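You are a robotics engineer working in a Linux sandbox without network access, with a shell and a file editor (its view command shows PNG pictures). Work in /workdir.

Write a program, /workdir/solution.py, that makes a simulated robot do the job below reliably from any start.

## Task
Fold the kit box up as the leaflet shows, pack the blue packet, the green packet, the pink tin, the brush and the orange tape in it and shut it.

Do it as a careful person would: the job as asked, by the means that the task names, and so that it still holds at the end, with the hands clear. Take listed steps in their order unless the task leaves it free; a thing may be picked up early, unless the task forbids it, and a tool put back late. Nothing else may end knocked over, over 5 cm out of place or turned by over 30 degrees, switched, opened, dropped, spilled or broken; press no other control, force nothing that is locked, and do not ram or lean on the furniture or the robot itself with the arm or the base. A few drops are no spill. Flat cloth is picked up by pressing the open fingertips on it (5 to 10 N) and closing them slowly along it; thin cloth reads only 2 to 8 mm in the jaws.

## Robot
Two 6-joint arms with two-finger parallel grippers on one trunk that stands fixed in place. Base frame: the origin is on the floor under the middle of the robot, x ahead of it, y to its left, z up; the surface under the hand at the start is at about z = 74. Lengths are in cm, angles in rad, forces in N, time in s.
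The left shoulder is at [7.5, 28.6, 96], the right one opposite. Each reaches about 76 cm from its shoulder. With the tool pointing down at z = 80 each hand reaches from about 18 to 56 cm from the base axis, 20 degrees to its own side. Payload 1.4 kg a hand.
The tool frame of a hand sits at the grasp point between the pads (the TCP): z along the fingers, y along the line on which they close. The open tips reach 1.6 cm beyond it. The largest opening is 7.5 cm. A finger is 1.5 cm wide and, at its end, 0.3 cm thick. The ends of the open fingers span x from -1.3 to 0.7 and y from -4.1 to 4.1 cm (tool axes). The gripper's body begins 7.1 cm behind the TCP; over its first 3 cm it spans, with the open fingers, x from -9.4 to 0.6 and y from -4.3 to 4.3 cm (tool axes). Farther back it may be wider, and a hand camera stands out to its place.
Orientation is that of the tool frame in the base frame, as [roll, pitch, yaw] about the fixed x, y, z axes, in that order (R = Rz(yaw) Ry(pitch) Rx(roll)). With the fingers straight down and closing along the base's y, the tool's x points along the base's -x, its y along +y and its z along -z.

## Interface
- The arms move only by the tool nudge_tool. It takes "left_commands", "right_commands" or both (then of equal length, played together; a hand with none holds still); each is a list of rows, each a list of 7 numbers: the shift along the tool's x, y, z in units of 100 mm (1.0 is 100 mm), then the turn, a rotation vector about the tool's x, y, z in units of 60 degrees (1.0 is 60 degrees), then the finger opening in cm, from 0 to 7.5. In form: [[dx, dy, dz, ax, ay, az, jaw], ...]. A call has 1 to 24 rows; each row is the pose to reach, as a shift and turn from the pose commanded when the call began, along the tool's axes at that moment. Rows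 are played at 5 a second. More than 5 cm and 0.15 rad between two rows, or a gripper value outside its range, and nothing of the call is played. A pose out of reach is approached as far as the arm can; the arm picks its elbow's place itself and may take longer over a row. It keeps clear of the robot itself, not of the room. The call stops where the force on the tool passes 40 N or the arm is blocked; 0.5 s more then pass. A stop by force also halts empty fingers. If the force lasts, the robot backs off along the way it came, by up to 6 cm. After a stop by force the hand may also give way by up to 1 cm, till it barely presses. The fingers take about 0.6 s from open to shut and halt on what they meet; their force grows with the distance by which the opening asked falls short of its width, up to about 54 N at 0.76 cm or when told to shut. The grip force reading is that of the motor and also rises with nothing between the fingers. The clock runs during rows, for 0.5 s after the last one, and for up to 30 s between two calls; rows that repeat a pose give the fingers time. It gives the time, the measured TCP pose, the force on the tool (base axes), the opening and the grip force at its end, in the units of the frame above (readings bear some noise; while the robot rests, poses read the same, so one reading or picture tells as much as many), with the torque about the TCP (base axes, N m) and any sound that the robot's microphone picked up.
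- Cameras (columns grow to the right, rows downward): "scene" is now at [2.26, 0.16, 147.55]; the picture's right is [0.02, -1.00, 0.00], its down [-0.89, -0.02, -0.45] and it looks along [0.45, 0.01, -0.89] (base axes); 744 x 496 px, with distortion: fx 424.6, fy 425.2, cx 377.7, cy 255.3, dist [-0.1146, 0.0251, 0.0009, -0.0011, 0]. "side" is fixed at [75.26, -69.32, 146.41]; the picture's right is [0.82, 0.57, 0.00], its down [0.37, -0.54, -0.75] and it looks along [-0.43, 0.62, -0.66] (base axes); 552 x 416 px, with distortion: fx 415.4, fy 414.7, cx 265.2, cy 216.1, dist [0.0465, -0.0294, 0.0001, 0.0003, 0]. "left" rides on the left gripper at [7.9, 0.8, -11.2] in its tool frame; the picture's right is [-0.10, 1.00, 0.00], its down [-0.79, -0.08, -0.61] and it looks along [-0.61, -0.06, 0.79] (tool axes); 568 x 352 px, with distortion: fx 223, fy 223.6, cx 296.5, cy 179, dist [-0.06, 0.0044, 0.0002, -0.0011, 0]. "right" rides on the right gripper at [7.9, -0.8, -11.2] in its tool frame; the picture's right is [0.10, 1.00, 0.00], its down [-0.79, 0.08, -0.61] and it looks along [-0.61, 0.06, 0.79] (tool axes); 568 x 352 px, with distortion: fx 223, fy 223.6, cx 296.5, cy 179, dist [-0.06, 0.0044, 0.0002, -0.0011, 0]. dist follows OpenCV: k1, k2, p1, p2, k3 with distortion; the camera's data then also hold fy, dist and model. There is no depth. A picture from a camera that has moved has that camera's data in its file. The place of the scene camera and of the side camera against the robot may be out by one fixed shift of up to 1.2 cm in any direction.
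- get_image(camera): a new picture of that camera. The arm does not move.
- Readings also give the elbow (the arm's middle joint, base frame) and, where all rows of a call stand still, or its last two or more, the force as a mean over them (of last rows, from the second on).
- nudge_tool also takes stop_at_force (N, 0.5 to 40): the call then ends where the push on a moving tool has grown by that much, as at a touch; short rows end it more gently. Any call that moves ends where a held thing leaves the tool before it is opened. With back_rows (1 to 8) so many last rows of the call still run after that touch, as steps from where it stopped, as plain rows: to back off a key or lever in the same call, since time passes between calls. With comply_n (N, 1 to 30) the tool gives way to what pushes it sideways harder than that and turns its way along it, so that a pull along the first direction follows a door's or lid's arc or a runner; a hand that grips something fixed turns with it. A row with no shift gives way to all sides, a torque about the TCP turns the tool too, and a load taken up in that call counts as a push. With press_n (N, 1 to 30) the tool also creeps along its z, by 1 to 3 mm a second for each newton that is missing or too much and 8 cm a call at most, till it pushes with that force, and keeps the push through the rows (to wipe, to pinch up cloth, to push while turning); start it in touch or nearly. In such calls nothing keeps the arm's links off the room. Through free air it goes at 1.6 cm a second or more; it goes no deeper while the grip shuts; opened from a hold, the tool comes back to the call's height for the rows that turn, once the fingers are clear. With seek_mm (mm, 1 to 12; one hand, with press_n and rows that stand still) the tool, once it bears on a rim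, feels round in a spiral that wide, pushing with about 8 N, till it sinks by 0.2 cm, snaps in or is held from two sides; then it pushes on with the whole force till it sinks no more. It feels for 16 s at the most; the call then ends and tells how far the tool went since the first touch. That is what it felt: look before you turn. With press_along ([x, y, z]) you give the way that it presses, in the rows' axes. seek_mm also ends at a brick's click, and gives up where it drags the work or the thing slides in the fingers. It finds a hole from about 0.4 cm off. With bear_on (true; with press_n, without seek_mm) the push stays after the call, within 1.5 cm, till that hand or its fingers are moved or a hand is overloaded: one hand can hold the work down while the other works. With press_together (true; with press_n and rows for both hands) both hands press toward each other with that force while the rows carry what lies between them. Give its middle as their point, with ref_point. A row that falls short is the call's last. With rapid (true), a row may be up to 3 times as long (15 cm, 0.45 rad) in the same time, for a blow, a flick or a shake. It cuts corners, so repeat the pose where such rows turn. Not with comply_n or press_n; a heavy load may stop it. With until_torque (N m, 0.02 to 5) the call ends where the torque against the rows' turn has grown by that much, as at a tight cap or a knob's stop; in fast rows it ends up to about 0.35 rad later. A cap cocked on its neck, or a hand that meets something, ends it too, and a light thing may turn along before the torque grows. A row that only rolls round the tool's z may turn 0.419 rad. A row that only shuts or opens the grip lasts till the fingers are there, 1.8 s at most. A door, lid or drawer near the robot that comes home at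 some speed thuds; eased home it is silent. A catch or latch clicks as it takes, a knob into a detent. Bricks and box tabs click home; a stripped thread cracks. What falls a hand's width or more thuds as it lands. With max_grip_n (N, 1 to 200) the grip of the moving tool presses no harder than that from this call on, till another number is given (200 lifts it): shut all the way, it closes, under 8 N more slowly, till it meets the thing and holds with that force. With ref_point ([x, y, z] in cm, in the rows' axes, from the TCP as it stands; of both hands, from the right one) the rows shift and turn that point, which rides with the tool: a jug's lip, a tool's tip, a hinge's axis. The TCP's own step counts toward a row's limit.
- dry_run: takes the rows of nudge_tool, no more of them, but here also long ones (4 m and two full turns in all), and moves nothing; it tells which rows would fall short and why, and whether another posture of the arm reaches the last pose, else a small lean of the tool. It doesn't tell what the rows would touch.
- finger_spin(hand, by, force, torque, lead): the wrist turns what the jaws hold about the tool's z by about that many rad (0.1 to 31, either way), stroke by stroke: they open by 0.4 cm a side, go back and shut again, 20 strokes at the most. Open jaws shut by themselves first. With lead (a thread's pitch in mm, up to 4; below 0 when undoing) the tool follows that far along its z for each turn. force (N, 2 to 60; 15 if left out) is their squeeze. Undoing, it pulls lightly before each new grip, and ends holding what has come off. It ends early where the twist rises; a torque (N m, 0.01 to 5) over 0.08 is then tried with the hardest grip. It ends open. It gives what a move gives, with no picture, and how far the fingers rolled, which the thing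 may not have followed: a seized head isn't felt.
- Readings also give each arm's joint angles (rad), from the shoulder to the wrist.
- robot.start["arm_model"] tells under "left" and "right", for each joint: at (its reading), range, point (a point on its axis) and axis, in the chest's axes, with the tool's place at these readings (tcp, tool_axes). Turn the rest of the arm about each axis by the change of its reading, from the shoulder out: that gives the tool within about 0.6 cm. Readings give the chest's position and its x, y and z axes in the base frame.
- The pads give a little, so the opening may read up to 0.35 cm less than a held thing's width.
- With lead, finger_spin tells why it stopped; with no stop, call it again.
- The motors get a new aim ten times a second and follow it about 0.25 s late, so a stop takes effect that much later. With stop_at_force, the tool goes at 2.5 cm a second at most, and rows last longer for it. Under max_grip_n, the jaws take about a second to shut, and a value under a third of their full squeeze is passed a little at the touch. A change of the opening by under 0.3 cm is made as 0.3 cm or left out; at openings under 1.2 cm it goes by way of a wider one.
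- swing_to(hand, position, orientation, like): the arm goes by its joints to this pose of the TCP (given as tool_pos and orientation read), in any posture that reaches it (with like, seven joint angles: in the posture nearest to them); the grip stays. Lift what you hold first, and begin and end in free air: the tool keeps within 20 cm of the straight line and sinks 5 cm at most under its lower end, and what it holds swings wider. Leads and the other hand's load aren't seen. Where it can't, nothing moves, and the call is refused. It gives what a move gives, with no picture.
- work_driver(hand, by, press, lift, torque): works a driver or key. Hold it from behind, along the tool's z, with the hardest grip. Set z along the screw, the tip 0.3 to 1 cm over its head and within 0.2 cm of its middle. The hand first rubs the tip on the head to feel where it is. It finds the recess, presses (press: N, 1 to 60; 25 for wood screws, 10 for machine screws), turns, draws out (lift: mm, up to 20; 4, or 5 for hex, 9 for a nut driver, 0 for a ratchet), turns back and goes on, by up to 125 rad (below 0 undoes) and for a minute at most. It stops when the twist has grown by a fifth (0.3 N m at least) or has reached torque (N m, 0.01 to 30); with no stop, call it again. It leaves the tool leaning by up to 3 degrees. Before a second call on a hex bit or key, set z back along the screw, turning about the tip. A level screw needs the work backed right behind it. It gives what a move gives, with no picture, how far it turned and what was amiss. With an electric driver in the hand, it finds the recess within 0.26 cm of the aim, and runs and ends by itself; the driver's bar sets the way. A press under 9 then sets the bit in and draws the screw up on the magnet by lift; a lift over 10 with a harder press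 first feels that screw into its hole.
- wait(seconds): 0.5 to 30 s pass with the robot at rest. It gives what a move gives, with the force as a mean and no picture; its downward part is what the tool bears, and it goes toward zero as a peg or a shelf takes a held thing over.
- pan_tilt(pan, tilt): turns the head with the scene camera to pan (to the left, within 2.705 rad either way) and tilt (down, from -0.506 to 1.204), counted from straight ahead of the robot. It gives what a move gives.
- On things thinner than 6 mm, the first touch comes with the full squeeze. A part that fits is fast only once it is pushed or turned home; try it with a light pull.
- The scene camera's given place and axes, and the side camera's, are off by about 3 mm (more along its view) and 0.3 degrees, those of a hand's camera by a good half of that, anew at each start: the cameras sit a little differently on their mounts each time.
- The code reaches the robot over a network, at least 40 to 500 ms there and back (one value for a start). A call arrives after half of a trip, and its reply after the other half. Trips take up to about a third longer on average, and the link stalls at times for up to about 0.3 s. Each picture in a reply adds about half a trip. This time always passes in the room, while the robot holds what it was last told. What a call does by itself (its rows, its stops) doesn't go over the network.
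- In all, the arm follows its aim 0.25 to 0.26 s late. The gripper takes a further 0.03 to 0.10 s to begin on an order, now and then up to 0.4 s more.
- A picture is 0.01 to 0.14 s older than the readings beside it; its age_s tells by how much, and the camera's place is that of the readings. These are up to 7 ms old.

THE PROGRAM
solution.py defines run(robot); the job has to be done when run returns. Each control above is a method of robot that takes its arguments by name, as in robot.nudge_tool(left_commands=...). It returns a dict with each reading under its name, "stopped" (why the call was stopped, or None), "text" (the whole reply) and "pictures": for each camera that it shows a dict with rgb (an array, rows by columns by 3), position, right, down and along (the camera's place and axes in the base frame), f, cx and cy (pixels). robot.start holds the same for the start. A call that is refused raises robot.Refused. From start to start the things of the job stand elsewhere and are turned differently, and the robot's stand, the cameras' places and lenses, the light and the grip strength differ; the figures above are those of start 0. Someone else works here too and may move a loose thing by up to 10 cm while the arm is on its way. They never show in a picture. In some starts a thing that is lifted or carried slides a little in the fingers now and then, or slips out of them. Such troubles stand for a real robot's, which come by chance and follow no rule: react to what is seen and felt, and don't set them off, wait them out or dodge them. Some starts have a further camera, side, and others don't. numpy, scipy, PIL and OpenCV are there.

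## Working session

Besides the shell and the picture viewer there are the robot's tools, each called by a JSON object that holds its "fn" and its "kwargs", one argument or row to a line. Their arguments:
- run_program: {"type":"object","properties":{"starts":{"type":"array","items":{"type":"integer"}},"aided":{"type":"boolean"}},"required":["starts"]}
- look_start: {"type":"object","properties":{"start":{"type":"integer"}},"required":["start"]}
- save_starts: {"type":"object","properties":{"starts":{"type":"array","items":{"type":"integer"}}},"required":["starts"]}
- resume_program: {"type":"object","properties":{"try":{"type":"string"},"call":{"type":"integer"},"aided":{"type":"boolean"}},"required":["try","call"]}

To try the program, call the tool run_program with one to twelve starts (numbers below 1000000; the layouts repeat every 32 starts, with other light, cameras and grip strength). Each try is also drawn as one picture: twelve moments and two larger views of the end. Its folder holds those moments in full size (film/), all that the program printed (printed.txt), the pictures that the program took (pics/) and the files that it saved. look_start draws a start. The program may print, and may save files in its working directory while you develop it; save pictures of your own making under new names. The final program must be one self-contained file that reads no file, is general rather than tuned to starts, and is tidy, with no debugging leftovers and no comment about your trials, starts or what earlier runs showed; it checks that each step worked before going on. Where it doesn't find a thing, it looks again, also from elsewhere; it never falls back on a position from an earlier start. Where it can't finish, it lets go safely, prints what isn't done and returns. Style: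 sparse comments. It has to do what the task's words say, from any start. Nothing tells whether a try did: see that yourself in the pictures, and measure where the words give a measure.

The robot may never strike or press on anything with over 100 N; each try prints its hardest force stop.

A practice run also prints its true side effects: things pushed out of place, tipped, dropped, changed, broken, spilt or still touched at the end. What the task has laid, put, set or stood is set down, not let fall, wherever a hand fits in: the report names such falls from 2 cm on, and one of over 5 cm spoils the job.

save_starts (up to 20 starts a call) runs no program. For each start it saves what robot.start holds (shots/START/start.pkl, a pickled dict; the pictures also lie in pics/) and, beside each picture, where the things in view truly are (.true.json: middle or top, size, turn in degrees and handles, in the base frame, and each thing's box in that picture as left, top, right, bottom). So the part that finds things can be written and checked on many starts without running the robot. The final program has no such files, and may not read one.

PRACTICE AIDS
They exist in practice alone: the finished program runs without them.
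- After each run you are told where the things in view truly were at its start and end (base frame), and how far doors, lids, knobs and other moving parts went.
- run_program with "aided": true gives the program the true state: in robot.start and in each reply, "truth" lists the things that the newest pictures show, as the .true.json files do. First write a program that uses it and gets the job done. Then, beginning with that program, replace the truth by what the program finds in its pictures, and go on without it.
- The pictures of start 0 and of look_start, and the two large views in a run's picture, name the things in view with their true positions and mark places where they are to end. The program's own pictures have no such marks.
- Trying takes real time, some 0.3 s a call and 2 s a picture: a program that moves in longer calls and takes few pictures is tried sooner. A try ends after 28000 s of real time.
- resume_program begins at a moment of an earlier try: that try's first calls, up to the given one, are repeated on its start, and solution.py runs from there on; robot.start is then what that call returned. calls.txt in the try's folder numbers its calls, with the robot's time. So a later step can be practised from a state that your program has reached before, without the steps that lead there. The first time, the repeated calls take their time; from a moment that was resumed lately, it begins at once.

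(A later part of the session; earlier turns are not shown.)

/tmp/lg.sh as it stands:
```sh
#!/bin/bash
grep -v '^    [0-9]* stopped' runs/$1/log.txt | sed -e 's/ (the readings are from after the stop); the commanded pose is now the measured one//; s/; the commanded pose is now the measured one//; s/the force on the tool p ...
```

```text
truly, at the start (base frame, cm): kit box middle [44.1, 7.2, 74.1], turned -14.0 degrees; blue packet middle [37.6, -19.5, 74.9], turned -119.0 degrees; kit box inside top [44.1, 7.3, 74.3], turned -14.0 degrees; green packet middle [41.9, -31.1, 74.9], turned -155.0 degrees; pink tin middle [65.2, -8.7, 74.8], turned -3.0 degrees; brush middle [66.2, 45.7, 74.9], turned -129.0 degrees; orange tape middle [53.4, 49.8, 74.9], turned 22.0 degrees; kit box left back ear middle [34.5, 21.6, 74.1], turned to 0.0 degrees (shut 90.0, open 0.0); kit box left side middle [31.7, 10.2, 74.1], turned to 0.0 degrees (shut 90.0, open 0.0); kit box left lid wing middle [38.3, 32.6, 74.1], turned to 0.0 degrees (shut 90.0, open 0.0); kit box back wall middle [46.9, 18.6, 74.1], turned to -0.0 degrees (shut 90.0, open 0.0); kit box lid middle [49.6, 29.4, 74.1], turned to 0.0 degrees (shut 90.0, open 0.0); kit box left front ear middle [28.9, -1.2, 74.1], turned to -0.0 degrees (shut 90.0, open 0.0); kit box lid flap middle [52.2, 39.9, 74.1], turned to 0.0 degrees (shut 90.0, open 0.0); kit box right back ear middle [59.2, 15.5, 74.1], turned to 0.0 degrees (shut 90.0, open 0.0); kit box front wall middle [41.2, -4.2, 74.1], turned to -0.0 degrees (shut 90.0, open 0.0)
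truly, at the end (base frame, cm): kit box middle [41.9, -4.7, 74.1], turned 1.0 degrees; blue packet middle [36.3, -1.5, 75.2], turned -88.0 degrees; kit box inside top [41.9, -4.5, 74.3], turned 1.0 degrees; green packet middle [46.4, -0.7, 75.2], turned -87.0 degrees; pink tin middle [45.1, -7.5, 75.1], turned 93.0 degrees; brush middle [41.4, -1.5, 75.2], turned 90.0 degrees; orange tape middle [37.3, -8.0, 75.2], turned -96.0 degrees; kit box left front ear middle [34.8, -13.6, 76.7], turned to 89.6 degrees (shut 90.0, open 0.0); kit box wall top middle [42.1, -13.5, 79.3], turned to 88.8 degrees (shut 90.0, open 0.0); kit box front wall middle [42.1, -13.9, 76.7], turned to 89.4 degrees (shut 90.0, open 0.0); kit box inner wall middle [42.1, -13.1, 76.8], turned to 90.4 degrees (shut 90.0, open 0.0); kit box lid flap middle [42.0, -12.7, 77.1], turned to 87.3 degrees (shut 90.0, open 0.0); kit box left side middle [31.8, -4.8, 76.7], turned to 89.7 degrees (shut 90.0, open 0.0); kit box left lid wing middle [32.2, -4.4, 77.3], turned to 88.9 degrees (shut 90.0, open 0.0); kit box right front ear middle [49.3, -13.4, 76.7], turned to 89.6 degrees (shut 90.0, open 0.0); kit box lid middle [41.9, -4.0, 79.3], turned to 92.4 degrees (shut 90.0, open 0.0)
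truly, parts that move: kit box left back ear turns from 90 (shut) to 0 (open) degrees: 0 at the start, -58.8 to 169 on the way, 89.4 at the end; kit box left side turns from 90 (shut) to 0 (open) degrees: 0 at the start, 0 to 156.4 on the way, 89.7 at the end; kit box left lid wing turns from 90 (shut) to 0 (open) degrees: 0 at the start, 0 to 172 on the way, 88.9 at the end; kit box back wall turns from 90 (shut) to 0 (open) degrees: -0 at the start, -1.8 to 90.5 on the way, 87.4 at the end; kit box lid turns from 90 (shut) to 0 (open) degrees: 0 at the start, -0.6 to 94.5 on the way, 92.4 at the end; kit box left front ear turns from 90 (shut) to 0 (open) degrees: -0 at the start, -58.8 to 167.8 on the way, 89.6 at the end; kit box lid flap turns from 90 (shut) to 0 (open) degrees: 0 at the start, 0 to 132.1 on the way, 87.3 at the end; kit box right back ear turns from 90 (shut) to 0 (open) degrees: 0 at the start, -34.9 to 159.5 on the way, 89.4 at the end

start 72: the program ran to its end; ended at 1562 s after 770 calls; force stops 2, the hardest at 40 N; side effects: none; picture: runs/133_start72/film.png
truly, at the start (base frame, cm): kit box middle [44.3, -9.2, 74.1], turned 20.0 degrees; blue packet middle [31.4, -37.7, 74.9], turned -107.0 degrees; kit box inside top [44.2, -9.0, 74.3], turned 20.0 degrees; green packet middle [59.4, -39.3, 74.9], turned 100.0 degrees; pink tin middle [49.1, -48.6, 74.8], turned -84.0 degrees; brush middle [54.1, 38.2, 74.9], turned -88.0 degrees; orange tape middle [54.1, 52.1, 74.9], turned 40.0 degrees; kit box left side middle [32.4, -13.6, 74.1], turned to 0.0 degrees (shut 90.0, open 0.0); kit box left front ear middle [36.5, -24.6, 74.1], turned to -0.0 degrees (shut 90.0, open 0.0); kit box left back ear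 middle [28.3, -2.6, 74.1], turned to 0.0 degrees (shut 90.0, open 0.0); kit box lid flap middle [32.6, 22.4, 74.1], turned to 0.0 degrees (shut 90.0, open 0.0); kit box front wall middle [48.4, -20.2, 74.1], turned to -0.0 degrees (shut 90.0, open 0.0); kit box back wall middle [40.2, 1.8, 74.1], turned to -0.0 degrees (shut 90.0, open 0.0); kit box wall top middle [49.4, -22.9, 74.1], turned to -0.0 degrees (shut 90.0, open 0.0); kit box inner wall middle [50.4, -25.5, 74.1], turned to -0.0 degrees (shut 90.0, open 0.0); kit box left lid wing middle [25.2, 8.6, 74.1], turned to 0.0 degrees (shut 90.0, open 0.0)
truly, at the end (base frame, cm): kit box middle [39.3, -4.9, 74.1], turned -4.0 degrees; blue packet middle [34.2, -1.9, 75.2], turned -93.0 degrees; kit box inside top [39.4, -4.7, 74.3], turned -4.0 degrees; green packet middle [44.8, -1.6, 75.2], turned -95.0 degrees; pink tin middle [42.2, -8.3, 75.1], turned 27.0 degrees; orange tape middle [35.0, -8.5, 75.2], turned -47.0 degrees; kit box left front ear middle [31.4, -13.2, 76.7], turned to 89.6 degrees (shut 90.0, open 0.0); kit box wall top middle [38.7, -13.7, 79.3], turned to 86.9 degrees (shut 90.0, open 0.0); kit box front wall middle [38.6, -14.1, 76.7], turned to 89.4 degrees (shut 90.0, open 0.0); kit box inner wall middle [38.7, -13.3, 76.8], turned to 92.3 degrees (shut 90.0, open 0.0); kit box lid flap middle [38.7, -12.9, 76.7], turned to 86.0 degrees (shut 90.0, open 0.0); kit box right front ear middle [45.9, -14.3, 76.7], turned to 89.6 degrees (shut 90.0, open 0.0); kit box left side middle [29.2, -4.1, 76.7], turned to 89.6 degrees (shut 90.0, open 0.0); kit box left lid wing middle [29.7, -3.7, 77.0], turned to 89.9 degrees (shut 90.0, open 0.0); kit box left back ear middle [32.7, 4.5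, 76.7], turned to 89.4 degrees (shut 90.0, open 0.0)
truly, parts that move: kit box left side turns from 90 (shut) to 0 (open) degrees: 0 at the start, 0 to 157.6 on the way, 89.6 at the end; kit box left front ear turns from 90 (shut) to 0 (open) degrees: -0 at the start, -59.6 to 168.3 on the way, 89.6 at the end; kit box left back ear turns from 90 (shut) to 0 (open) degrees: 0 at the start, -64 to 164.3 on the way, 89.4 at the end; kit box lid flap turns from 90 (shut) to 0 (open) degrees: 0 at the start, 0 to 125.2 on the way, 86 at the end; kit box front wall turns from 90 (shut) to 0 (open) degrees: -0 at the start, -0.7 to 91.2 on the way, 89.4 at the end; kit box back wall turns from 90 (shut) to 0 (open) degrees: -0 at the start, -2.1 to 90.5 on the way, 87.7 at the end; kit box wall top turns from 90 (shut) to 0 (open) degrees: -0 at the start, -1.8 to 88.2 on the way, 86.9 at the end; kit box inner wall turns from 90 (shut) to 0 (open) degrees: -0 at the start, -0.3 to 122.2 on the way, 92.3 at the end

start 74: the program ran to its end; ended at 1612 s after 804 calls; force stops 0; side effects: none; picture: runs/133_start74/film.png
truly, at the start (base frame, cm): kit box middle [33.9, -0.2, 74.1], turned -9.0 degrees; blue packet middle [60.6, -29.5, 74.9], turned -49.0 degrees; kit box inside top [33.9, 0.0, 74.3], turned -9.0 degrees; green packet middle [36.3, -29.5, 74.9], turned 38.0 degrees; pink tin middle [28.3, -23.9, 74.8], turned 86.0 degrees; brush middle [24.5, 41.5, 74.9], turned -112.0 degrees; orange tape middle [44.3, 43.9, 74.9], turned 87.0 degrees; kit box left back ear middle [23.2, 13.3, 74.1], turned to 0.0 degrees (shut 90.0, open 0.0); kit box left side middle [21.3, 1.8, 74.1], turned to 0.0 degrees (shut 90.0, open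 0.0); kit box back wall middle [35.7, 11.4, 74.1], turned to -0.0 degrees (shut 90.0, open 0.0); kit box left lid wing middle [25.9, 24.6, 74.1], turned to 0.0 degrees (shut 90.0, open 0.0); kit box lid middle [37.4, 22.5, 74.1], turned to 0.0 degrees (shut 90.0, open 0.0); kit box left front ear middle [19.5, -9.8, 74.1], turned to -0.0 degrees (shut 90.0, open 0.0); kit box right back ear middle [48.2, 9.4, 74.1], turned to 0.0 degrees (shut 90.0, open 0.0); kit box front wall middle [32.1, -11.7, 74.1], turned to -0.0 degrees (shut 90.0, open 0.0); kit box right side middle [46.5, -2.1, 74.1], turned to 0.0 degrees (shut 90.0, open 0.0)
truly, at the end (base frame, cm): kit box middle [41.7, -3.7, 74.1], turned 6.0 degrees; blue packet middle [35.7, -0.4, 75.2], turned 95.0 degrees; kit box inside top [41.6, -3.6, 74.3], turned 6.0 degrees; green packet middle [45.6, -0.1, 75.2], turned 97.0 degrees; pink tin middle [44.9, -6.6, 75.1], turned -108.0 degrees; brush middle [41.0, -0.6, 75.2], turned 96.0 degrees; orange tape middle [37.8, -7.6, 75.2], turned -2.0 degrees; kit box left front ear middle [35.4, -13.3, 76.7], turned to 89.6 degrees (shut 90.0, open 0.0); kit box wall top middle [42.6, -12.5, 79.3], turned to 88.1 degrees (shut 90.0, open 0.0); kit box front wall middle [42.6, -12.9, 76.7], turned to 89.4 degrees (shut 90.0, open 0.0); kit box inner wall middle [42.6, -12.2, 76.8], turned to 91.1 degrees (shut 90.0, open 0.0); kit box lid flap middle [42.5, -11.7, 76.6], turned to 85.7 degrees (shut 90.0, open 0.0); kit box left side middle [31.6, -4.8, 76.7], turned to 89.6 degrees (shut 90.0, open 0.0); kit box left lid wing middle [32.0, -4.3, 77.0], turned to 90.1 degrees (shut 90.0, open 0.0); kit box left back ear middle [33.4, 4.3, 76.7], turned to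 89.5 degrees (shut 90.0, open 0.0); kit box right front ear middle [49.8, -11.8, 76.7], turned to 89.6 degrees (shut 90.0, open 0.0)
truly, parts that move: kit box left back ear turns from 90 (shut) to 0 (open) degrees: 0 at the start, -52.5 to 165.9 on the way, 89.5 at the end; kit box left side turns from 90 (shut) to 0 (open) degrees: 0 at the start, 0 to 154.6 on the way, 89.6 at the end; kit box back wall turns from 90 (shut) to 0 (open) degrees: -0 at the start, -2.2 to 90.5 on the way, 87.7 at the end; kit box left lid wing turns from 90 (shut) to 0 (open) degrees: 0 at the start, 0 to 172 on the way, 90.1 at the end; kit box lid turns from 90 (shut) to 0 (open) degrees: 0 at the start, -0.4 to 94.5 on the way, 94.1 at the end; kit box left front ear turns from 90 (shut) to 0 (open) degrees: -0 at the start, -52.6 to 167.2 on the way, 89.6 at the end; kit box right back ear turns from 90 (shut) to 0 (open) degrees: 0 at the start, -43.4 to 160 on the way, 89.5 at the end; kit box front wall turns from 90 (shut) to 0 (open) degrees: -0 at the start, -0.8 to 90.9 on the way, 89.4 at the end

start 75: the program ran to its end; ended at 1556 s after 675 calls; force stops 0; side effects: none; picture: runs/133_start75/film.png
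truly, at the start (base frame, cm): kit box middle [49.5, -1.9, 74.1], turned 13.0 degrees; blue packet middle [43.1, -38.9, 74.9], turned -87.0 degrees; kit box inside top [49.4, -1.7, 74.3], turned 13.0 degrees; green packet middle [61.8, -36.9, 74.9], turned 159.0 degrees; pink tin middle [64.7, -28.5, 74.8], turned -102.0 degrees; brush middle [54.5, 52.0, 74.9], turned 142.0 degrees; orange tape middle [69.7, 36.8, 74.9], turned -47.0 degrees; kit box lid flap middle [41.7, 30.9, 74.1], turned to 0.0 degrees (shut 90.0, open 0.0); kit box left lid wing middle [32.7, 18.1, 74.1], turned to 0.0 degrees (shut 90.0, open 0.0); kit box lid middle [44.2, 20.4, 74.1], turned to 0.0 degrees (shut 90.0, open 0.0); kit box right lid wing middle [55.5, 23.4, 74.1], turned to 0.0 degrees (shut 90.0, open 0.0); kit box left front ear middle [39.8, -16.3, 74.1], turned to -0.0 degrees (shut 90.0, open 0.0)
truly, at the end (base frame, cm): kit box middle [44.3, -4.2, 74.1], turned 8.0 degrees; blue packet middle [38.2, -1.4, 75.2], turned 98.0 degrees; kit box inside top [44.3, -4.1, 74.3], turned 8.0 degrees; green packet middle [48.5, 0.2, 75.2], turned -82.0 degrees; pink tin middle [47.5, -6.8, 75.1], turned -28.0 degrees; brush middle [43.3, 0.2, 75.2], turned 98.0 degrees; orange tape middle [40.3, -7.8, 75.2], turned -120.0 degrees; kit box left front ear middle [38.4, -14.0, 76.7], turned to 89.6 degrees (shut 90.0, open 0.0); kit box wall top middle [45.5, -13.0, 79.3], turned to 86.9 degrees (shut 90.0, open 0.0); kit box front wall middle [45.6, -13.3, 76.7], turned to 89.4 degrees (shut 90.0, open 0.0); kit box inner wall middle [45.5, -12.6, 76.8], turned to 92.3 degrees (shut 90.0, open 0.0); kit box lid flap middle [45.4, -12.2, 76.6], turned to 85.8 degrees (shut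 90.0, open 0.0); kit box left side middle [34.2, -5.7, 76.7], turned to 89.6 degrees (shut 90.0, open 0.0)
truly, parts that move: kit box lid flap turns from 90 (shut) to 0 (open) degrees: 0 at the start, 0 to 122.9 on the way, 85.8 at the end; kit box left lid wing turns from 90 (shut) to 0 (open) degrees: 0 at the start, 0 to 172 on the way, 89.9 at the end; kit box lid turns from 90 (shut) to 0 (open) degrees: 0 at the start, -0.9 to 94.5 on the way, 94 at the end; kit box right lid wing turns from 90 (shut) to 0 (open) degrees: 0 at the start, 0 to 172 on the way, 92.5 at the end; kit box left front ear turns from 90 (shut) to 0 (open) degrees: -0 at the start, -14.3 to 168.3 on the way, 89.6 at the end; kit box left back ear turns from 90 (shut) to 0 (open) degrees: 0 at the start, -14.4 to 168.7 on the way, 89.8 at the end; kit box back wall turns from 90 (shut) to 0 (open) degrees: -0 at the start, -2 to 90.5 on the way, 87.7 at the end; kit box right back ear turns from 90 (shut) to 0 (open) degrees: 0 at the start, -38.6 to 154.5 on the way, 89.8 at the end

start 76: the program ran to its end; ended at 1670 s after 842 calls; force stops 1, the hardest at 40 N; side effects: none; picture: runs/133_start76/film.png
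truly, at the start (base frame, cm): kit box middle [40.5, -7.0, 74.1], turned 1.0 degrees; blue packet middle [65.3, -30.3, 74.9], turned -83.0 degrees; kit box inside top [40.5, -6.9, 74.3], turned 1.0 degrees; green packet middle [30.5, -34.2, 74.9], turned -124.0 degrees; pink tin middle [51.6, -34.0, 74.8], turned 94.0 degrees; brush middle [43.1, 39.7, 74.9], turned -75.0 degrees; orange tape middle [44.0, 49.0, 74.9], turned 101.0 degrees; kit box lid flap middle [39.8, 26.7, 74.1], turned to 0.0 degrees (shut 90.0, open 0.0); clamp bar middle [55.0, -74.0, 74.5], turned 0.0 degrees; kit box inner wall middle [40.8, -24.5, 74.1], turned to -0.0 degrees (shut 90.0, open 0.0); kit box left lid wing middle [28.3, 16.0, 74.1], turned to 0.0 degrees (shut 90.0, open 0.0); kit box wall top middle [40.7, -21.6, 74.1], turned to -0.0 degrees (shut 90.0, open 0.0); kit box left front ear middle [28.0, -19.0, 74.1], turned to -0.0 degrees (shut 90.0, open 0.0); kit box lid middle [40.0, 15.9, 74.1], turned to 0.0 degrees (shut 90.0, open 0.0); kit box front wall middle [40.7, -18.7, 74.1], turned to -0.0 degrees (shut 90.0, open 0.0); purple swatch middle [46.0, -91.0, 74.4], turned -90.0 degrees
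truly, at the end (base frame, cm): kit box middle [43.2, -5.3, 74.1], turned 5.0 degrees; blue packet middle [37.1, -2.5, 75.2], turned -85.0 degrees; kit box inside top [43.2, -5.1, 74.3], turned 5.0 degrees; green packet middle [47.5, -1.6, 75.2], turned -85.0 degrees; pink tin middle [46.3, -8.3, 75.1], turned -171.0 degrees; brush middle [42.9, -1.8, 75.2], turned 95.0 degrees; orange tape middle [39.5, -8.9, 75.2], turned -55.0 degrees; kit box left front ear middle [36.7, -14.7, 76.7], turned to 89.6 degrees (shut 90.0, open 0.0); kit box wall top middle [43.9, -14.1, 79.3], turned to 87.1 degrees (shut 90.0, open 0.0); kit box front wall middle [43.9, -14.5, 76.7], turned to 89.5 degrees (shut 90.0, open 0.0); kit box inner wall middle [43.9, -13.8, 76.8], turned to 93.2 degrees (shut 90.0, open 0.0); kit box lid flap middle [43.8, -13.4, 76.7], turned to 85.1 degrees (shut 90.0, open 0.0); kit box left side middle [33.0, -6.1, 76.7], turned to 89.5 degrees (shut 90.0, open 0.0); kit box left lid wing middle [33.5, -5.7, 77.0], turned to 89.7 degrees (shut 90.0, open 0.0)
truly, parts that move: kit box lid flap turns from 90 (shut) to 0 (open) degrees: 0 at the start, 0 to 119.6 on the way, 85.1 at the end; kit box inner wall turns from 90 (shut) to 0 (open) degrees: -0 at the start, -0.3 to 121.9 on the way, 93.2 at the end; kit box left lid wing turns from 90 (shut) to 0 (open) degrees: 0 at the start, 0 to 172 on the way, 89.7 at the end; kit box wall top turns from 90 (shut) to 0 (open) degrees: -0 at the start, -1.9 to 87.3 on the way, 87.1 at the end; kit box left front ear turns from 90 (shut) to 0 (open) degrees: -0 at the start, -64.2 to 168.2 on the way, 89.6 at the end; kit box lid turns from 90 (shut) to 0 (open) degrees: 0 at the start, -1.7 to 93.4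 on the way, 93.4 at the end; kit box front wall turns from 90 (shut) to 0 (open) degrees: -0 at the start, -0.8 to 91.1 on the way, 89.5 at the end; kit box left side turns from 90 (shut) to 0 (open) degrees: 0 at the start, 0 to 158 on the way, 89.5 at the end

start 77: the program ran to its end; ended at 1460 s after 703 calls; force stops 1, the hardest at 40 N; side effects: none; picture: runs/133_start77/film.png
truly, at the start (base frame, cm): kit box middle [39.8, -2.5, 74.1], turned -17.0 degrees; blue packet middle [61.4, -26.0, 74.9], turned 58.0 degrees; kit box inside top [39.8, -2.3, 74.3], turned -17.0 degrees; green packet middle [34.3, -40.6, 74.9], turned -105.0 degrees; pink tin middle [43.6, -30.0, 74.8], turned 167.0 degrees; brush middle [37.7, 46.2, 74.9], turned 52.0 degrees; orange tape middle [55.7, 41.0, 74.9], turned 147.0 degrees; kit box lid flap middle [49.8, 29.7, 74.1], turned to 0.0 degrees (shut 90.0, open 0.0); kit box left lid wing middle [35.5, 23.2, 74.1], turned to 0.0 degrees (shut 90.0, open 0.0); kit box lid middle [46.6, 19.4, 74.1], turned to 0.0 degrees (shut 90.0, open 0.0); kit box inner wall middle [34.6, -19.1, 74.1], turned to -0.0 degrees (shut 90.0, open 0.0); kit box wall top middle [35.4, -16.4, 74.1], turned to -0.0 degrees (shut 90.0, open 0.0); kit box left back ear middle [31.1, 12.5, 74.1], turned to 0.0 degrees (shut 90.0, open 0.0); kit box front wall middle [36.3, -13.7, 74.1], turned to -0.0 degrees (shut 90.0, open 0.0)
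truly, at the end (base frame, cm): kit box middle [39.6, -0.4, 74.1], turned 2.0 degrees; blue packet middle [34.2, 2.8, 75.2], turned 92.0 degrees; kit box inside top [39.6, -0.2, 74.3], turned 2.0 degrees; pink tin middle [42.9, -3.7, 75.1], turned -105.0 degrees; brush middle [39.1, 3.0, 75.2], turned -90.0 degrees; orange tape middle [35.3, -3.7, 75.2], turned 69.0 degrees; kit box left front ear middle [32.6, -9.4, 76.7], turned to 89.6 degrees (shut 90.0, open 0.0); kit box left back ear middle [32.0, 8.2, 76.7], turned to 89.4 degrees (shut 90.0, open 0.0); kit box wall top middle [39.8, -9.2, 79.3], turned to 87.1 degrees (shut 90.0, open 0.0); kit box back wall middle [39.3, 8.9, 76.7], turned to 87.5 degrees (shut 90.0, open 0.0); kit box front wall middle [39.8, -9.6, 76.7], turned to 89.4 degrees (shut 90.0, open 0.0); kit box inner wall middle [39.8, -8.8, 76.8], turned to 92.1 degrees (shut 90.0, open 0.0); kit box lid flap middle [39.8, -8.4, 77.2], turned to 87.4 degrees (shut 90.0, open 0.0)
truly, parts that move: kit box lid flap turns from 90 (shut) to 0 (open) degrees: 0 at the start, 0 to 132.7 on the way, 87.4 at the end; kit box left lid wing turns from 90 (shut) to 0 (open) degrees: 0 at the start, 0 to 172 on the way, 89.7 at the end; kit box lid turns from 90 (shut) to 0 (open) degrees: 0 at the start, -0.3 to 92.5 on the way, 92.2 at the end; kit box inner wall turns from 90 (shut) to 0 (open) degrees: -0 at the start, -0.1 to 122.7 on the way, 92.1 at the end; kit box wall top turns from 90 (shut) to 0 (open) degrees: -0 at the start, -2.4 to 88.4 on the way, 87.1 at the end; kit box left back ear turns from 90 (shut) to 0 (open) degrees: 0 at the start, -16.5 to 167.8 on the way, 89.4 at the end; kit box front wall turns from 90 (shut) to 0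 (open) degrees: -0 at the start, -1.2 to 93.2 on the way, 89.4 at the end; kit box left front ear turns from 90 (shut) to 0 (open) degrees: -0 at the start, -16.5 to 168.4 on the way, 89.6 at the end

start 79: the program ran to its end; ended at 1569 s after 770 calls; force stops 1, the hardest at 40 N; side effects: none; picture: runs/133_start79/film.png
truly, at the start (base frame, cm): kit box middle [42.2, -1.2, 74.1], turned -21.0 degrees; blue packet middle [33.6, -26.2, 74.9], turned 51.0 degrees; kit box inside top [42.3, -1.1, 74.3], turned -21.0 degrees; green packet middle [45.7, -33.4, 74.9], turned 141.0 degrees; pink tin middle [54.9, -23.4, 74.8], turned -99.0 degrees; brush middle [40.7, 37.8, 74.9], turned -4.0 degrees; orange tape middle [50.8, 57.0, 74.9], turned 40.0 degrees; kit box left side middle [30.4, 3.4, 74.1], turned to 0.0 degrees (shut 90.0, open 0.0); kit box left back ear middle [34.7, 14.3, 74.1], turned to 0.0 degrees (shut 90.0, open 0.0); kit box left front ear middle [26.1, -7.5, 74.1], turned to -0.0 degrees (shut 90.0, open 0.0); kit box left lid wing middle [39.9, 24.7, 74.1], turned to 0.0 degrees (shut 90.0, open 0.0); kit box back wall middle [46.5, 9.7, 74.1], turned to -0.0 degrees (shut 90.0, open 0.0); kit box front wall middle [37.9, -12.2, 74.1], turned to -0.0 degrees (shut 90.0, open 0.0); kit box wall top middle [36.9, -14.8, 74.1], turned to -0.0 degrees (shut 90.0, open 0.0); kit box lid middle [50.6, 20.1, 74.1], turned to 0.0 degrees (shut 90.0, open 0.0); kit box inner wall middle [35.8, -17.5, 74.1], turned to -0.0 degrees (shut 90.0, open 0.0)
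truly, at the end (base frame, cm): kit box middle [37.2, -4.0, 74.1], turned 4.0 degrees; blue packet middle [30.8, -4.1, 75.2], turned 100.0 degrees; kit box inside top [37.1, -3.8, 74.3], turned 4.0 degrees; green packet middle [42.4, -2.7, 75.2], turned -108.0 degrees; pink tin middle [40.4, -7.9, 75.1], turned -11.0 degrees; brush middle [36.5, 0.2, 75.2], turned -87.0 degrees; orange tape middle [33.0, -10.1, 75.2], turned -103.0 degrees; kit box lid flap middle [36.3, 9.7, 94.3], turned to 59.2 degrees (shut 90.0, open 0.0); kit box left lid wing middle [26.7, 8.1, 85.0], turned to 92.0 degrees (shut 90.0, open 0.0); kit box lid middle [36.2, 10.7, 84.5], turned to 66.0 degrees (shut 90.0, open 0.0); kit box left front ear middle [30.5, -13.3, 76.7], turned to 89.6 degrees (shut 90.0, open 0.0); kit box wall top middle [37.7, -12.8, 79.3], turned to 89.2 degrees (shut 90.0, open 0.0); kit box front wall middle [37.7, -13.2, 76.7], turned to 89.4 degrees (shut 90.0, open 0.0); kit box inner wall middle [37.7, -12.5, 76.8], turned to 90.0 degrees (shut 90.0, open 0.0); kit box right lid wing middle [45.9, 9.3, 85.0], turned to 93.1 degrees (shut 90.0, open 0.0); kit box left back ear middle [29.3, 4.4, 76.7], turned to 88.7 degrees (shut 90.0, open 0.0)
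truly, parts that move: kit box left side turns from 90 (shut) to 0 (open) degrees: 0 at the start, 0 to 153.5 on the way, 89.3 at the end; kit box left back ear turns from 90 (shut) to 0 (open) degrees: 0 at the start, -48.5 to 169.3 on the way, 88.7 at the end; kit box left front ear turns from 90 (shut) to 0 (open) degrees: -0 at the start, -48.5 to 166.1 on the way, 89.6 at the end; kit box left lid wing turns from 90 (shut) to 0 (open) degrees: 0 at the start, 0 to 172 on the way, 92 at the end; kit box back wall turns from 90 (shut) to 0 (open) degrees: -0 at the start, -0.3 to 34.8 on the way, 32.8 at the end; kit box front wall turns from 90 (shut) to 0 (open) degrees: -0 at the start, -0.5 to 90.9 on the way, 89.4 at the end; kit box wall top turns from 90 (shut) to 0 (open) degrees: -0 at the start, -1.1 to 90.4 on the way, 89.2 at the end; kit box lid turns from 90 (shut) to 0 (open) degrees: 0 at the start, -0.2 to 114.4 on the way, 66 at the end

start 82: the program ran to its end; ended at 1418 s after 703 calls; force stops 1, the hardest at 40 N; side effects: none; picture: runs/133_start82/film.png
truly, at the start (base frame, cm): kit box middle [40.2, -3.6, 74.1], turned 16.0 degrees; blue packet middle [24.1, -26.6, 74.9], turned -81.0 degrees; kit box inside top [40.2, -3.4, 74.3], turned 16.0 degrees; green packet middle [34.3, -30.2, 74.9], turned 39.0 degrees; pink tin middle [49.5, -36.7, 74.8], turned -128.0 degrees; brush middle [39.4, 52.6, 74.9], turned 119.0 degrees; orange tape middle [33.6, 38.5, 74.9], turned 54.0 degrees; kit box left front ear middle [31.3, -18.4, 74.1], turned to -0.0 degrees (shut 90.0, open 0.0); kit box left side middle [28.0, -7.1, 74.1], turned to 0.0 degrees (shut 90.0, open 0.0); kit box front wall middle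 [43.5, -14.9, 74.1], turned to -0.0 degrees (shut 90.0, open 0.0); kit box wall top middle [44.3, -17.6, 74.1], turned to -0.0 degrees (shut 90.0, open 0.0); kit box inner wall middle [45.1, -20.3, 74.1], turned to -0.0 degrees (shut 90.0, open 0.0); kit box lid flap middle [30.8, 28.7, 74.1], turned to 0.0 degrees (shut 90.0, open 0.0); kit box left back ear middle [24.8, 4.1, 74.1], turned to 0.0 degrees (shut 90.0, open 0.0); kit box back wall middle [36.9, 7.7, 74.1], turned to -0.0 degrees (shut 90.0, open 0.0); kit box right front ear middle [55.7, -11.3, 74.1], turned to -0.0 degrees (shut 90.0, open 0.0)
truly, at the end (base frame, cm): kit box middle [42.6, -0.8, 74.1], turned 12.0 degrees; blue packet middle [36.3, 1.8, 75.2], turned 104.0 degrees; kit box inside top [42.5, -0.6, 74.3], turned 12.0 degrees; green packet middle [46.1, 3.9, 75.2], turned 102.0 degrees; pink tin middle [45.8, -2.6, 75.1], turned -18.0 degrees; brush middle [41.5, 2.5, 75.2], turned -80.0 degrees; orange tape middle [39.2, -4.5, 75.2], turned -135.0 degrees; kit box left front ear middle [37.3, -10.9, 76.7], turned to 89.6 degrees (shut 90.0, open 0.0); kit box wall top middle [44.4, -9.4, 79.3], turned to 87.0 degrees (shut 90.0, open 0.0); kit box left back ear middle [33.6, 6.4, 76.7], turned to 89.4 degrees (shut 90.0, open 0.0); kit box front wall middle [44.5, -9.7, 76.7], turned to 89.4 degrees (shut 90.0, open 0.0); kit box back wall middle [40.7, 8.3, 76.7], turned to 87.6 degrees (shut 90.0, open 0.0); kit box inner wall middle [44.3, -9.0, 76.8], turned to 92.2 degrees (shut 90.0, open 0.0); kit box lid flap middle [44.2, -8.6, 76.9], turned to 86.4 degrees (shut 90.0, open 0.0); kit box left side middle [32.6, -2.8, 76.7], turned to 89.6 degrees (shut 90.0, open 0.0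); kit box left lid wing middle [33.0, -2.4, 77.1], turned to 90.4 degrees (shut 90.0, open 0.0)
truly, parts that move: kit box left front ear turns from 90 (shut) to 0 (open) degrees: -0 at the start, -46.6 to 167.1 on the way, 89.6 at the end; kit box left side turns from 90 (shut) to 0 (open) degrees: 0 at the start, 0 to 152.9 on the way, 89.6 at the end; kit box front wall turns from 90 (shut) to 0 (open) degrees: -0 at the start, -0.6 to 91 on the way, 89.4 at the end; kit box wall top turns from 90 (shut) to 0 (open) degrees: -0 at the start, -1.5 to 88.2 on the way, 87 at the end; kit box inner wall turns from 90 (shut) to 0 (open) degrees: -0 at the start, -0 to 122.3 on the way, 92.2 at the end; kit box lid flap turns from 90 (shut) to 0 (open) degrees: 0 at the start, 0 to 128.6 on the way, 86.4 at the end; kit box left back ear turns from 90 (shut) to 0 (open) degrees: 0 at the start, -46.6 to 168.5 on the way, 89.4 at the end; kit box back wall turns from 90 (shut) to 0 (open) degrees: -0 at the start, -2.3 to 90.5 on the way, 87.6 at the end

start 83: the program ran to its end; ended at 2588 s after 1447 calls; force stops 0; side effects: wj kit tape on the floor; picture: runs/133_start83/film.png
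truly, at the start (base frame, cm): kit box middle [47.2, 6.2, 74.1], turned -17.0 degrees; blue packet middle [58.7, -28.4, 74.9], turned 77.0 degrees; kit box inside top [47.3, 6.4, 74.3], turned -17.0 degrees; green packet middle [46.3, -24.4, 74.9], turned -53.0 degrees; pink tin middle [36.5, -24.3, 74.8], turned -107.0 degrees; brush middle [46.0, 51.7, 74.9], turned 100.0 degrees; orange tape middle [34.9, 36.3, 74.9], turned 3.0 degrees; kit box left side middle [35.0, 9.9, 74.1], turned to 0.0 degrees (shut 90.0, open 0.0); kit box left back ear middle [38.4, 21.1, 74.1], turned to 0.0 degrees (shut 90.0, open 0.0); kit box left front ear middle [31.6, -1.4, 74.1], turned to -0.0 degrees (shut 90.0, open 0.0); kit box back wall middle [50.6, 17.4, 74.1], turned to -0.0 degrees (shut 90.0, open 0.0); kit box front wall middle [43.8, -5.0, 74.1], turned to -0.0 degrees (shut 90.0, open 0.0); kit box left lid wing middle [42.7, 31.9, 74.1], turned to 0.0 degrees (shut 90.0, open 0.0); kit box wall top middle [43.0, -7.8, 74.1], turned to -0.0 degrees (shut 90.0, open 0.0); kit box inner wall middle [42.2, -10.5, 74.1], turned to -0.0 degrees (shut 90.0, open 0.0); clamp bar middle [55.0, -69.0, 74.5], turned 0.0 degrees
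truly, at the end (base frame, cm): kit box middle [40.7, -1.7, 74.1], turned 9.0 degrees; blue packet middle [34.2, 1.0, 75.2], turned 99.0 degrees; kit box inside top [40.6, -1.6, 74.3], turned 9.0 degrees; green packet middle [44.5, 2.7, 75.2], turned 100.0 degrees; pink tin middle [43.9, -4.3, 75.1], turned -22.0 degrees; brush middle [39.9, 2.2, 75.2], turned -82.0 degrees; orange tape middle [26.5, 39.0, 2.3], turned -92.0 degrees; kit box lid flap middle [35.6, 30.5, 76.0], turned to 59.6 degrees (shut 90.0, open 0.0); kit box left lid wing middle [27.6, 19.8, 76.1], turned to 92.2 degrees (shut 90.0, open 0.0); kit box lid middle [37.1, 20.9, 74.2], turned to -0.0 degrees (shut 90.0, open 0.0); kit box right lid wing middle [46.6, 22.7, 76.1], turned to 92.3 degrees (shut 90.0, open 0.0); kit box left front ear middle [34.8, -11.6, 76.8], turned to 89.6 degrees (shut 90.0, open 0.0); kit box wall top middle [42.0, -10.5, 79.3], turned to 86.8 degrees (shut 90.0, open 0.0); kit box front wall middle [42.1, -10.8, 76.7], turned to 89.4 degrees (shut 90.0, open 0.0); kit box inner wall middle [42.0, -10.1, 76.8], turned to 92.3 degrees (shut 90.0, open 0.0); kit box left back ear middle [32.0, 6.0, 76.7], turned to 87.9 degrees (shut 90.0, open 0.0)
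truly, parts that move: kit box left side turns from 90 (shut) to 0 (open) degrees: 0 at the start, 0 to 153.4 on the way, 89 at the end; kit box left back ear turns from 90 (shut) to 0 (open) degrees: 0 at the start, -48.3 to 167.8 on the way, 87.9 at the end; kit box left front ear turns from 90 (shut) to 0 (open) degrees: -0 at the start, -48.3 to 167.4 on the way, 89.6 at the end; kit box back wall turns from 90 (shut) to 0 (open) degrees: -0 at the start, -2 to 4.4 on the way, 0 at the end; kit box front wall turns from 90 (shut) to 0 (open) degrees: -0 at the start, -1 to 91 on the way, 89.4 at the end; kit box left lid wing turns from 90 (shut) to 0 (open) degrees: 0 at the start, 0 to 172 on the way, 92.2 at the end; kit box wall top turns from 90 (shut) to 0 (open) degrees: -0 at the start, -3.1 to 87.3 on the way, 86.8 at the end; kit box inner wall turns from 90 (shut) to 0 (open) degrees: -0 at the start, -0.2 to 122.7 on the way, 92.3 at the end
```

```bash
cd /workdir; ls runs | tail -15; /tmp/lg.sh 133_start65 200 | tail -50
```

```text
130_start53
131_start45
132_start45
133_start64
133_start65
133_start67
133_start69
133_start72
133_start74
133_start75
133_start76
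133_start77
133_start79
133_start82
133_start83
84 181s slide r m4.6 [44.1 -15.7 0.4] [36.1 -12.7 0.4] | [37 -13 20.] [0.5 -0.4 0.3] 
97 220s pinch r m0.1 side+ [42.] | [37 -12 20.] [0.5 -0.4 0.2] s+ 19/15
 rise -0.02 [-0.2 0 -0.1] [0.3 0.1 0.6]
113 258s roll l m1.5 side+ [145.] | [38 -13 22.] [0.3 -0.4 -0.2] s+ 74/74
creasing the side+: the left arm stopped in row 16 (left hand): 40 N
134 311s review None | [37 -13 27.] [0.3 -0.4 -0.4] 
146 339s flatten l m1.8 side+ | [36 -12 29.] [0.4 -0.4 -0.4] s+ 76/78
creasing the side+: the left arm stopped in row 16 (left hand): 40 N
162 376s review None | [35 -12 33.] [0.4 -0.4 0.3] 
174 404s flatten l m2.3 side+ | [35 -12 33.] [0.5 -0.4 0.3] s+ 87/88 fe+ -35/-39 be+ -37/-37
188 438s flatten r m3.6 side- | [35 -12 33.] [0.3 -0.4 -0.5] s- 85/83 fe- -26/-27 be- -27/-30
checkpoint flat call 189
204 485s pinch r m0.6 inner [37.] | [35 -12 33.] [0.4 -0.4 0.3] top 12/0 inn 14/14
215 511s slide r m3.5 [35.4 -12.2 0.6] [37.3 -9.2 0.2] | [37 -10 9.] [0.4 -0.4 0.4] s+ 82/85
230 550s ear l m0.1 back ear+ [130.] | [37 -10 9.] [0.4 -0.4 -0.7] s+ 86/88 be+ 66/68
242 582s slide r m3.0 [37.2 -9.6 0.2] [35.1 -3.6 0 ] | [35 -3 2.] [0.5 -0.5 -0.3] 
256 621s ear l m1.5 back ear+ [170.] | [35 -3 4.] [0.3 -0.4 -0 ] s+ 84/84 be+ 81/82
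268 652s slide l m1.7 [34.7 -3 0.1] [36.6 3 -0.3] | [36 3 -20.] [0.4 -0.5 -0.6] 
284 696s ear l m1.5 back ear- [170.] | [36 3 -20.] [0.2 -0.4 -0.8] be- 91/91
300 740s ear r m2.2 front ear+ [150.] | [36 3 -20.] [0.3 -0.5 -0.3] s+ 87/89 fe+ 82/76 s- 76~83
312 769s slide r m1.7 [36.4 2.8 -0.3] [40.2 5.8 -0.4] | [40 6 -20.] [0.3 -0.4 -0.4] fe+ 76/76 s- 83/84
folding the front ear-: the right arm stopped in row 12 (left hand): 40 N
338 836s review None | [40 6 -20.] [0.3 -0.5 -0.2] fe- 0/51
349 862s slide l m4.3 [40.2 5.7 -0.4] [40.2 -0.3 0.1] | [40 -0 3.] [0.3 -0.5 -0.6] 
folding the front ear-: missed the ear
367 907s review None | [40 0 4.] [0.3 -0.4 -0.3] 
folding the front ear-: missed the ear
385 948s review None | [40 1 4.] [0.3 -0.4 -0.1] 
396 973s slide l m6.3 [39.9 1.1 0.1] [41.9 -1.9 0.1] | [42 -2 4.] [0.3 -0.4 -0.1] 
folding the front ear-: missed the ear
414 1017s review None | [42 -1 4.] [0.4 -0.4 0.1] 
folding the front ear-: missed the ear
432 1061s review None | [42 -1 4.] [0.3 -0.5 0.2] 
folding the front ear-: missed the ear
450 1104s review None | [42 -0 4.] [0.3 -0.4 0.2] 
Traceback (most recent call last):
 File "solution.py", line 2360, in run
 try: f()
 ~^^
 File "solution.py", line 1919, in fold_ears
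 self.fold_ear(name)
 ~~~~~~~~~~~~~^^^^^^
 File "solution.py", line 1821, in fold_ear
 self.persist('folding the ' + name, lambda: self.box.angle[name] > enough, step, tries, [name])
 ~~~~~~~~~~~~^^^^^^^^^^^^^^^^^^^^^^^^^^^^^^^^^^^^^^^^^^^^^^^^^^^^^^^^^^^^^^^^^^^^^^^^^^^^^^^^^^^
 File "solution.py", line 1752, in persist
 raise Trouble(what + ' is not done')
<run_path>.Trouble: folding the front ear- is not done

cpu 79
```

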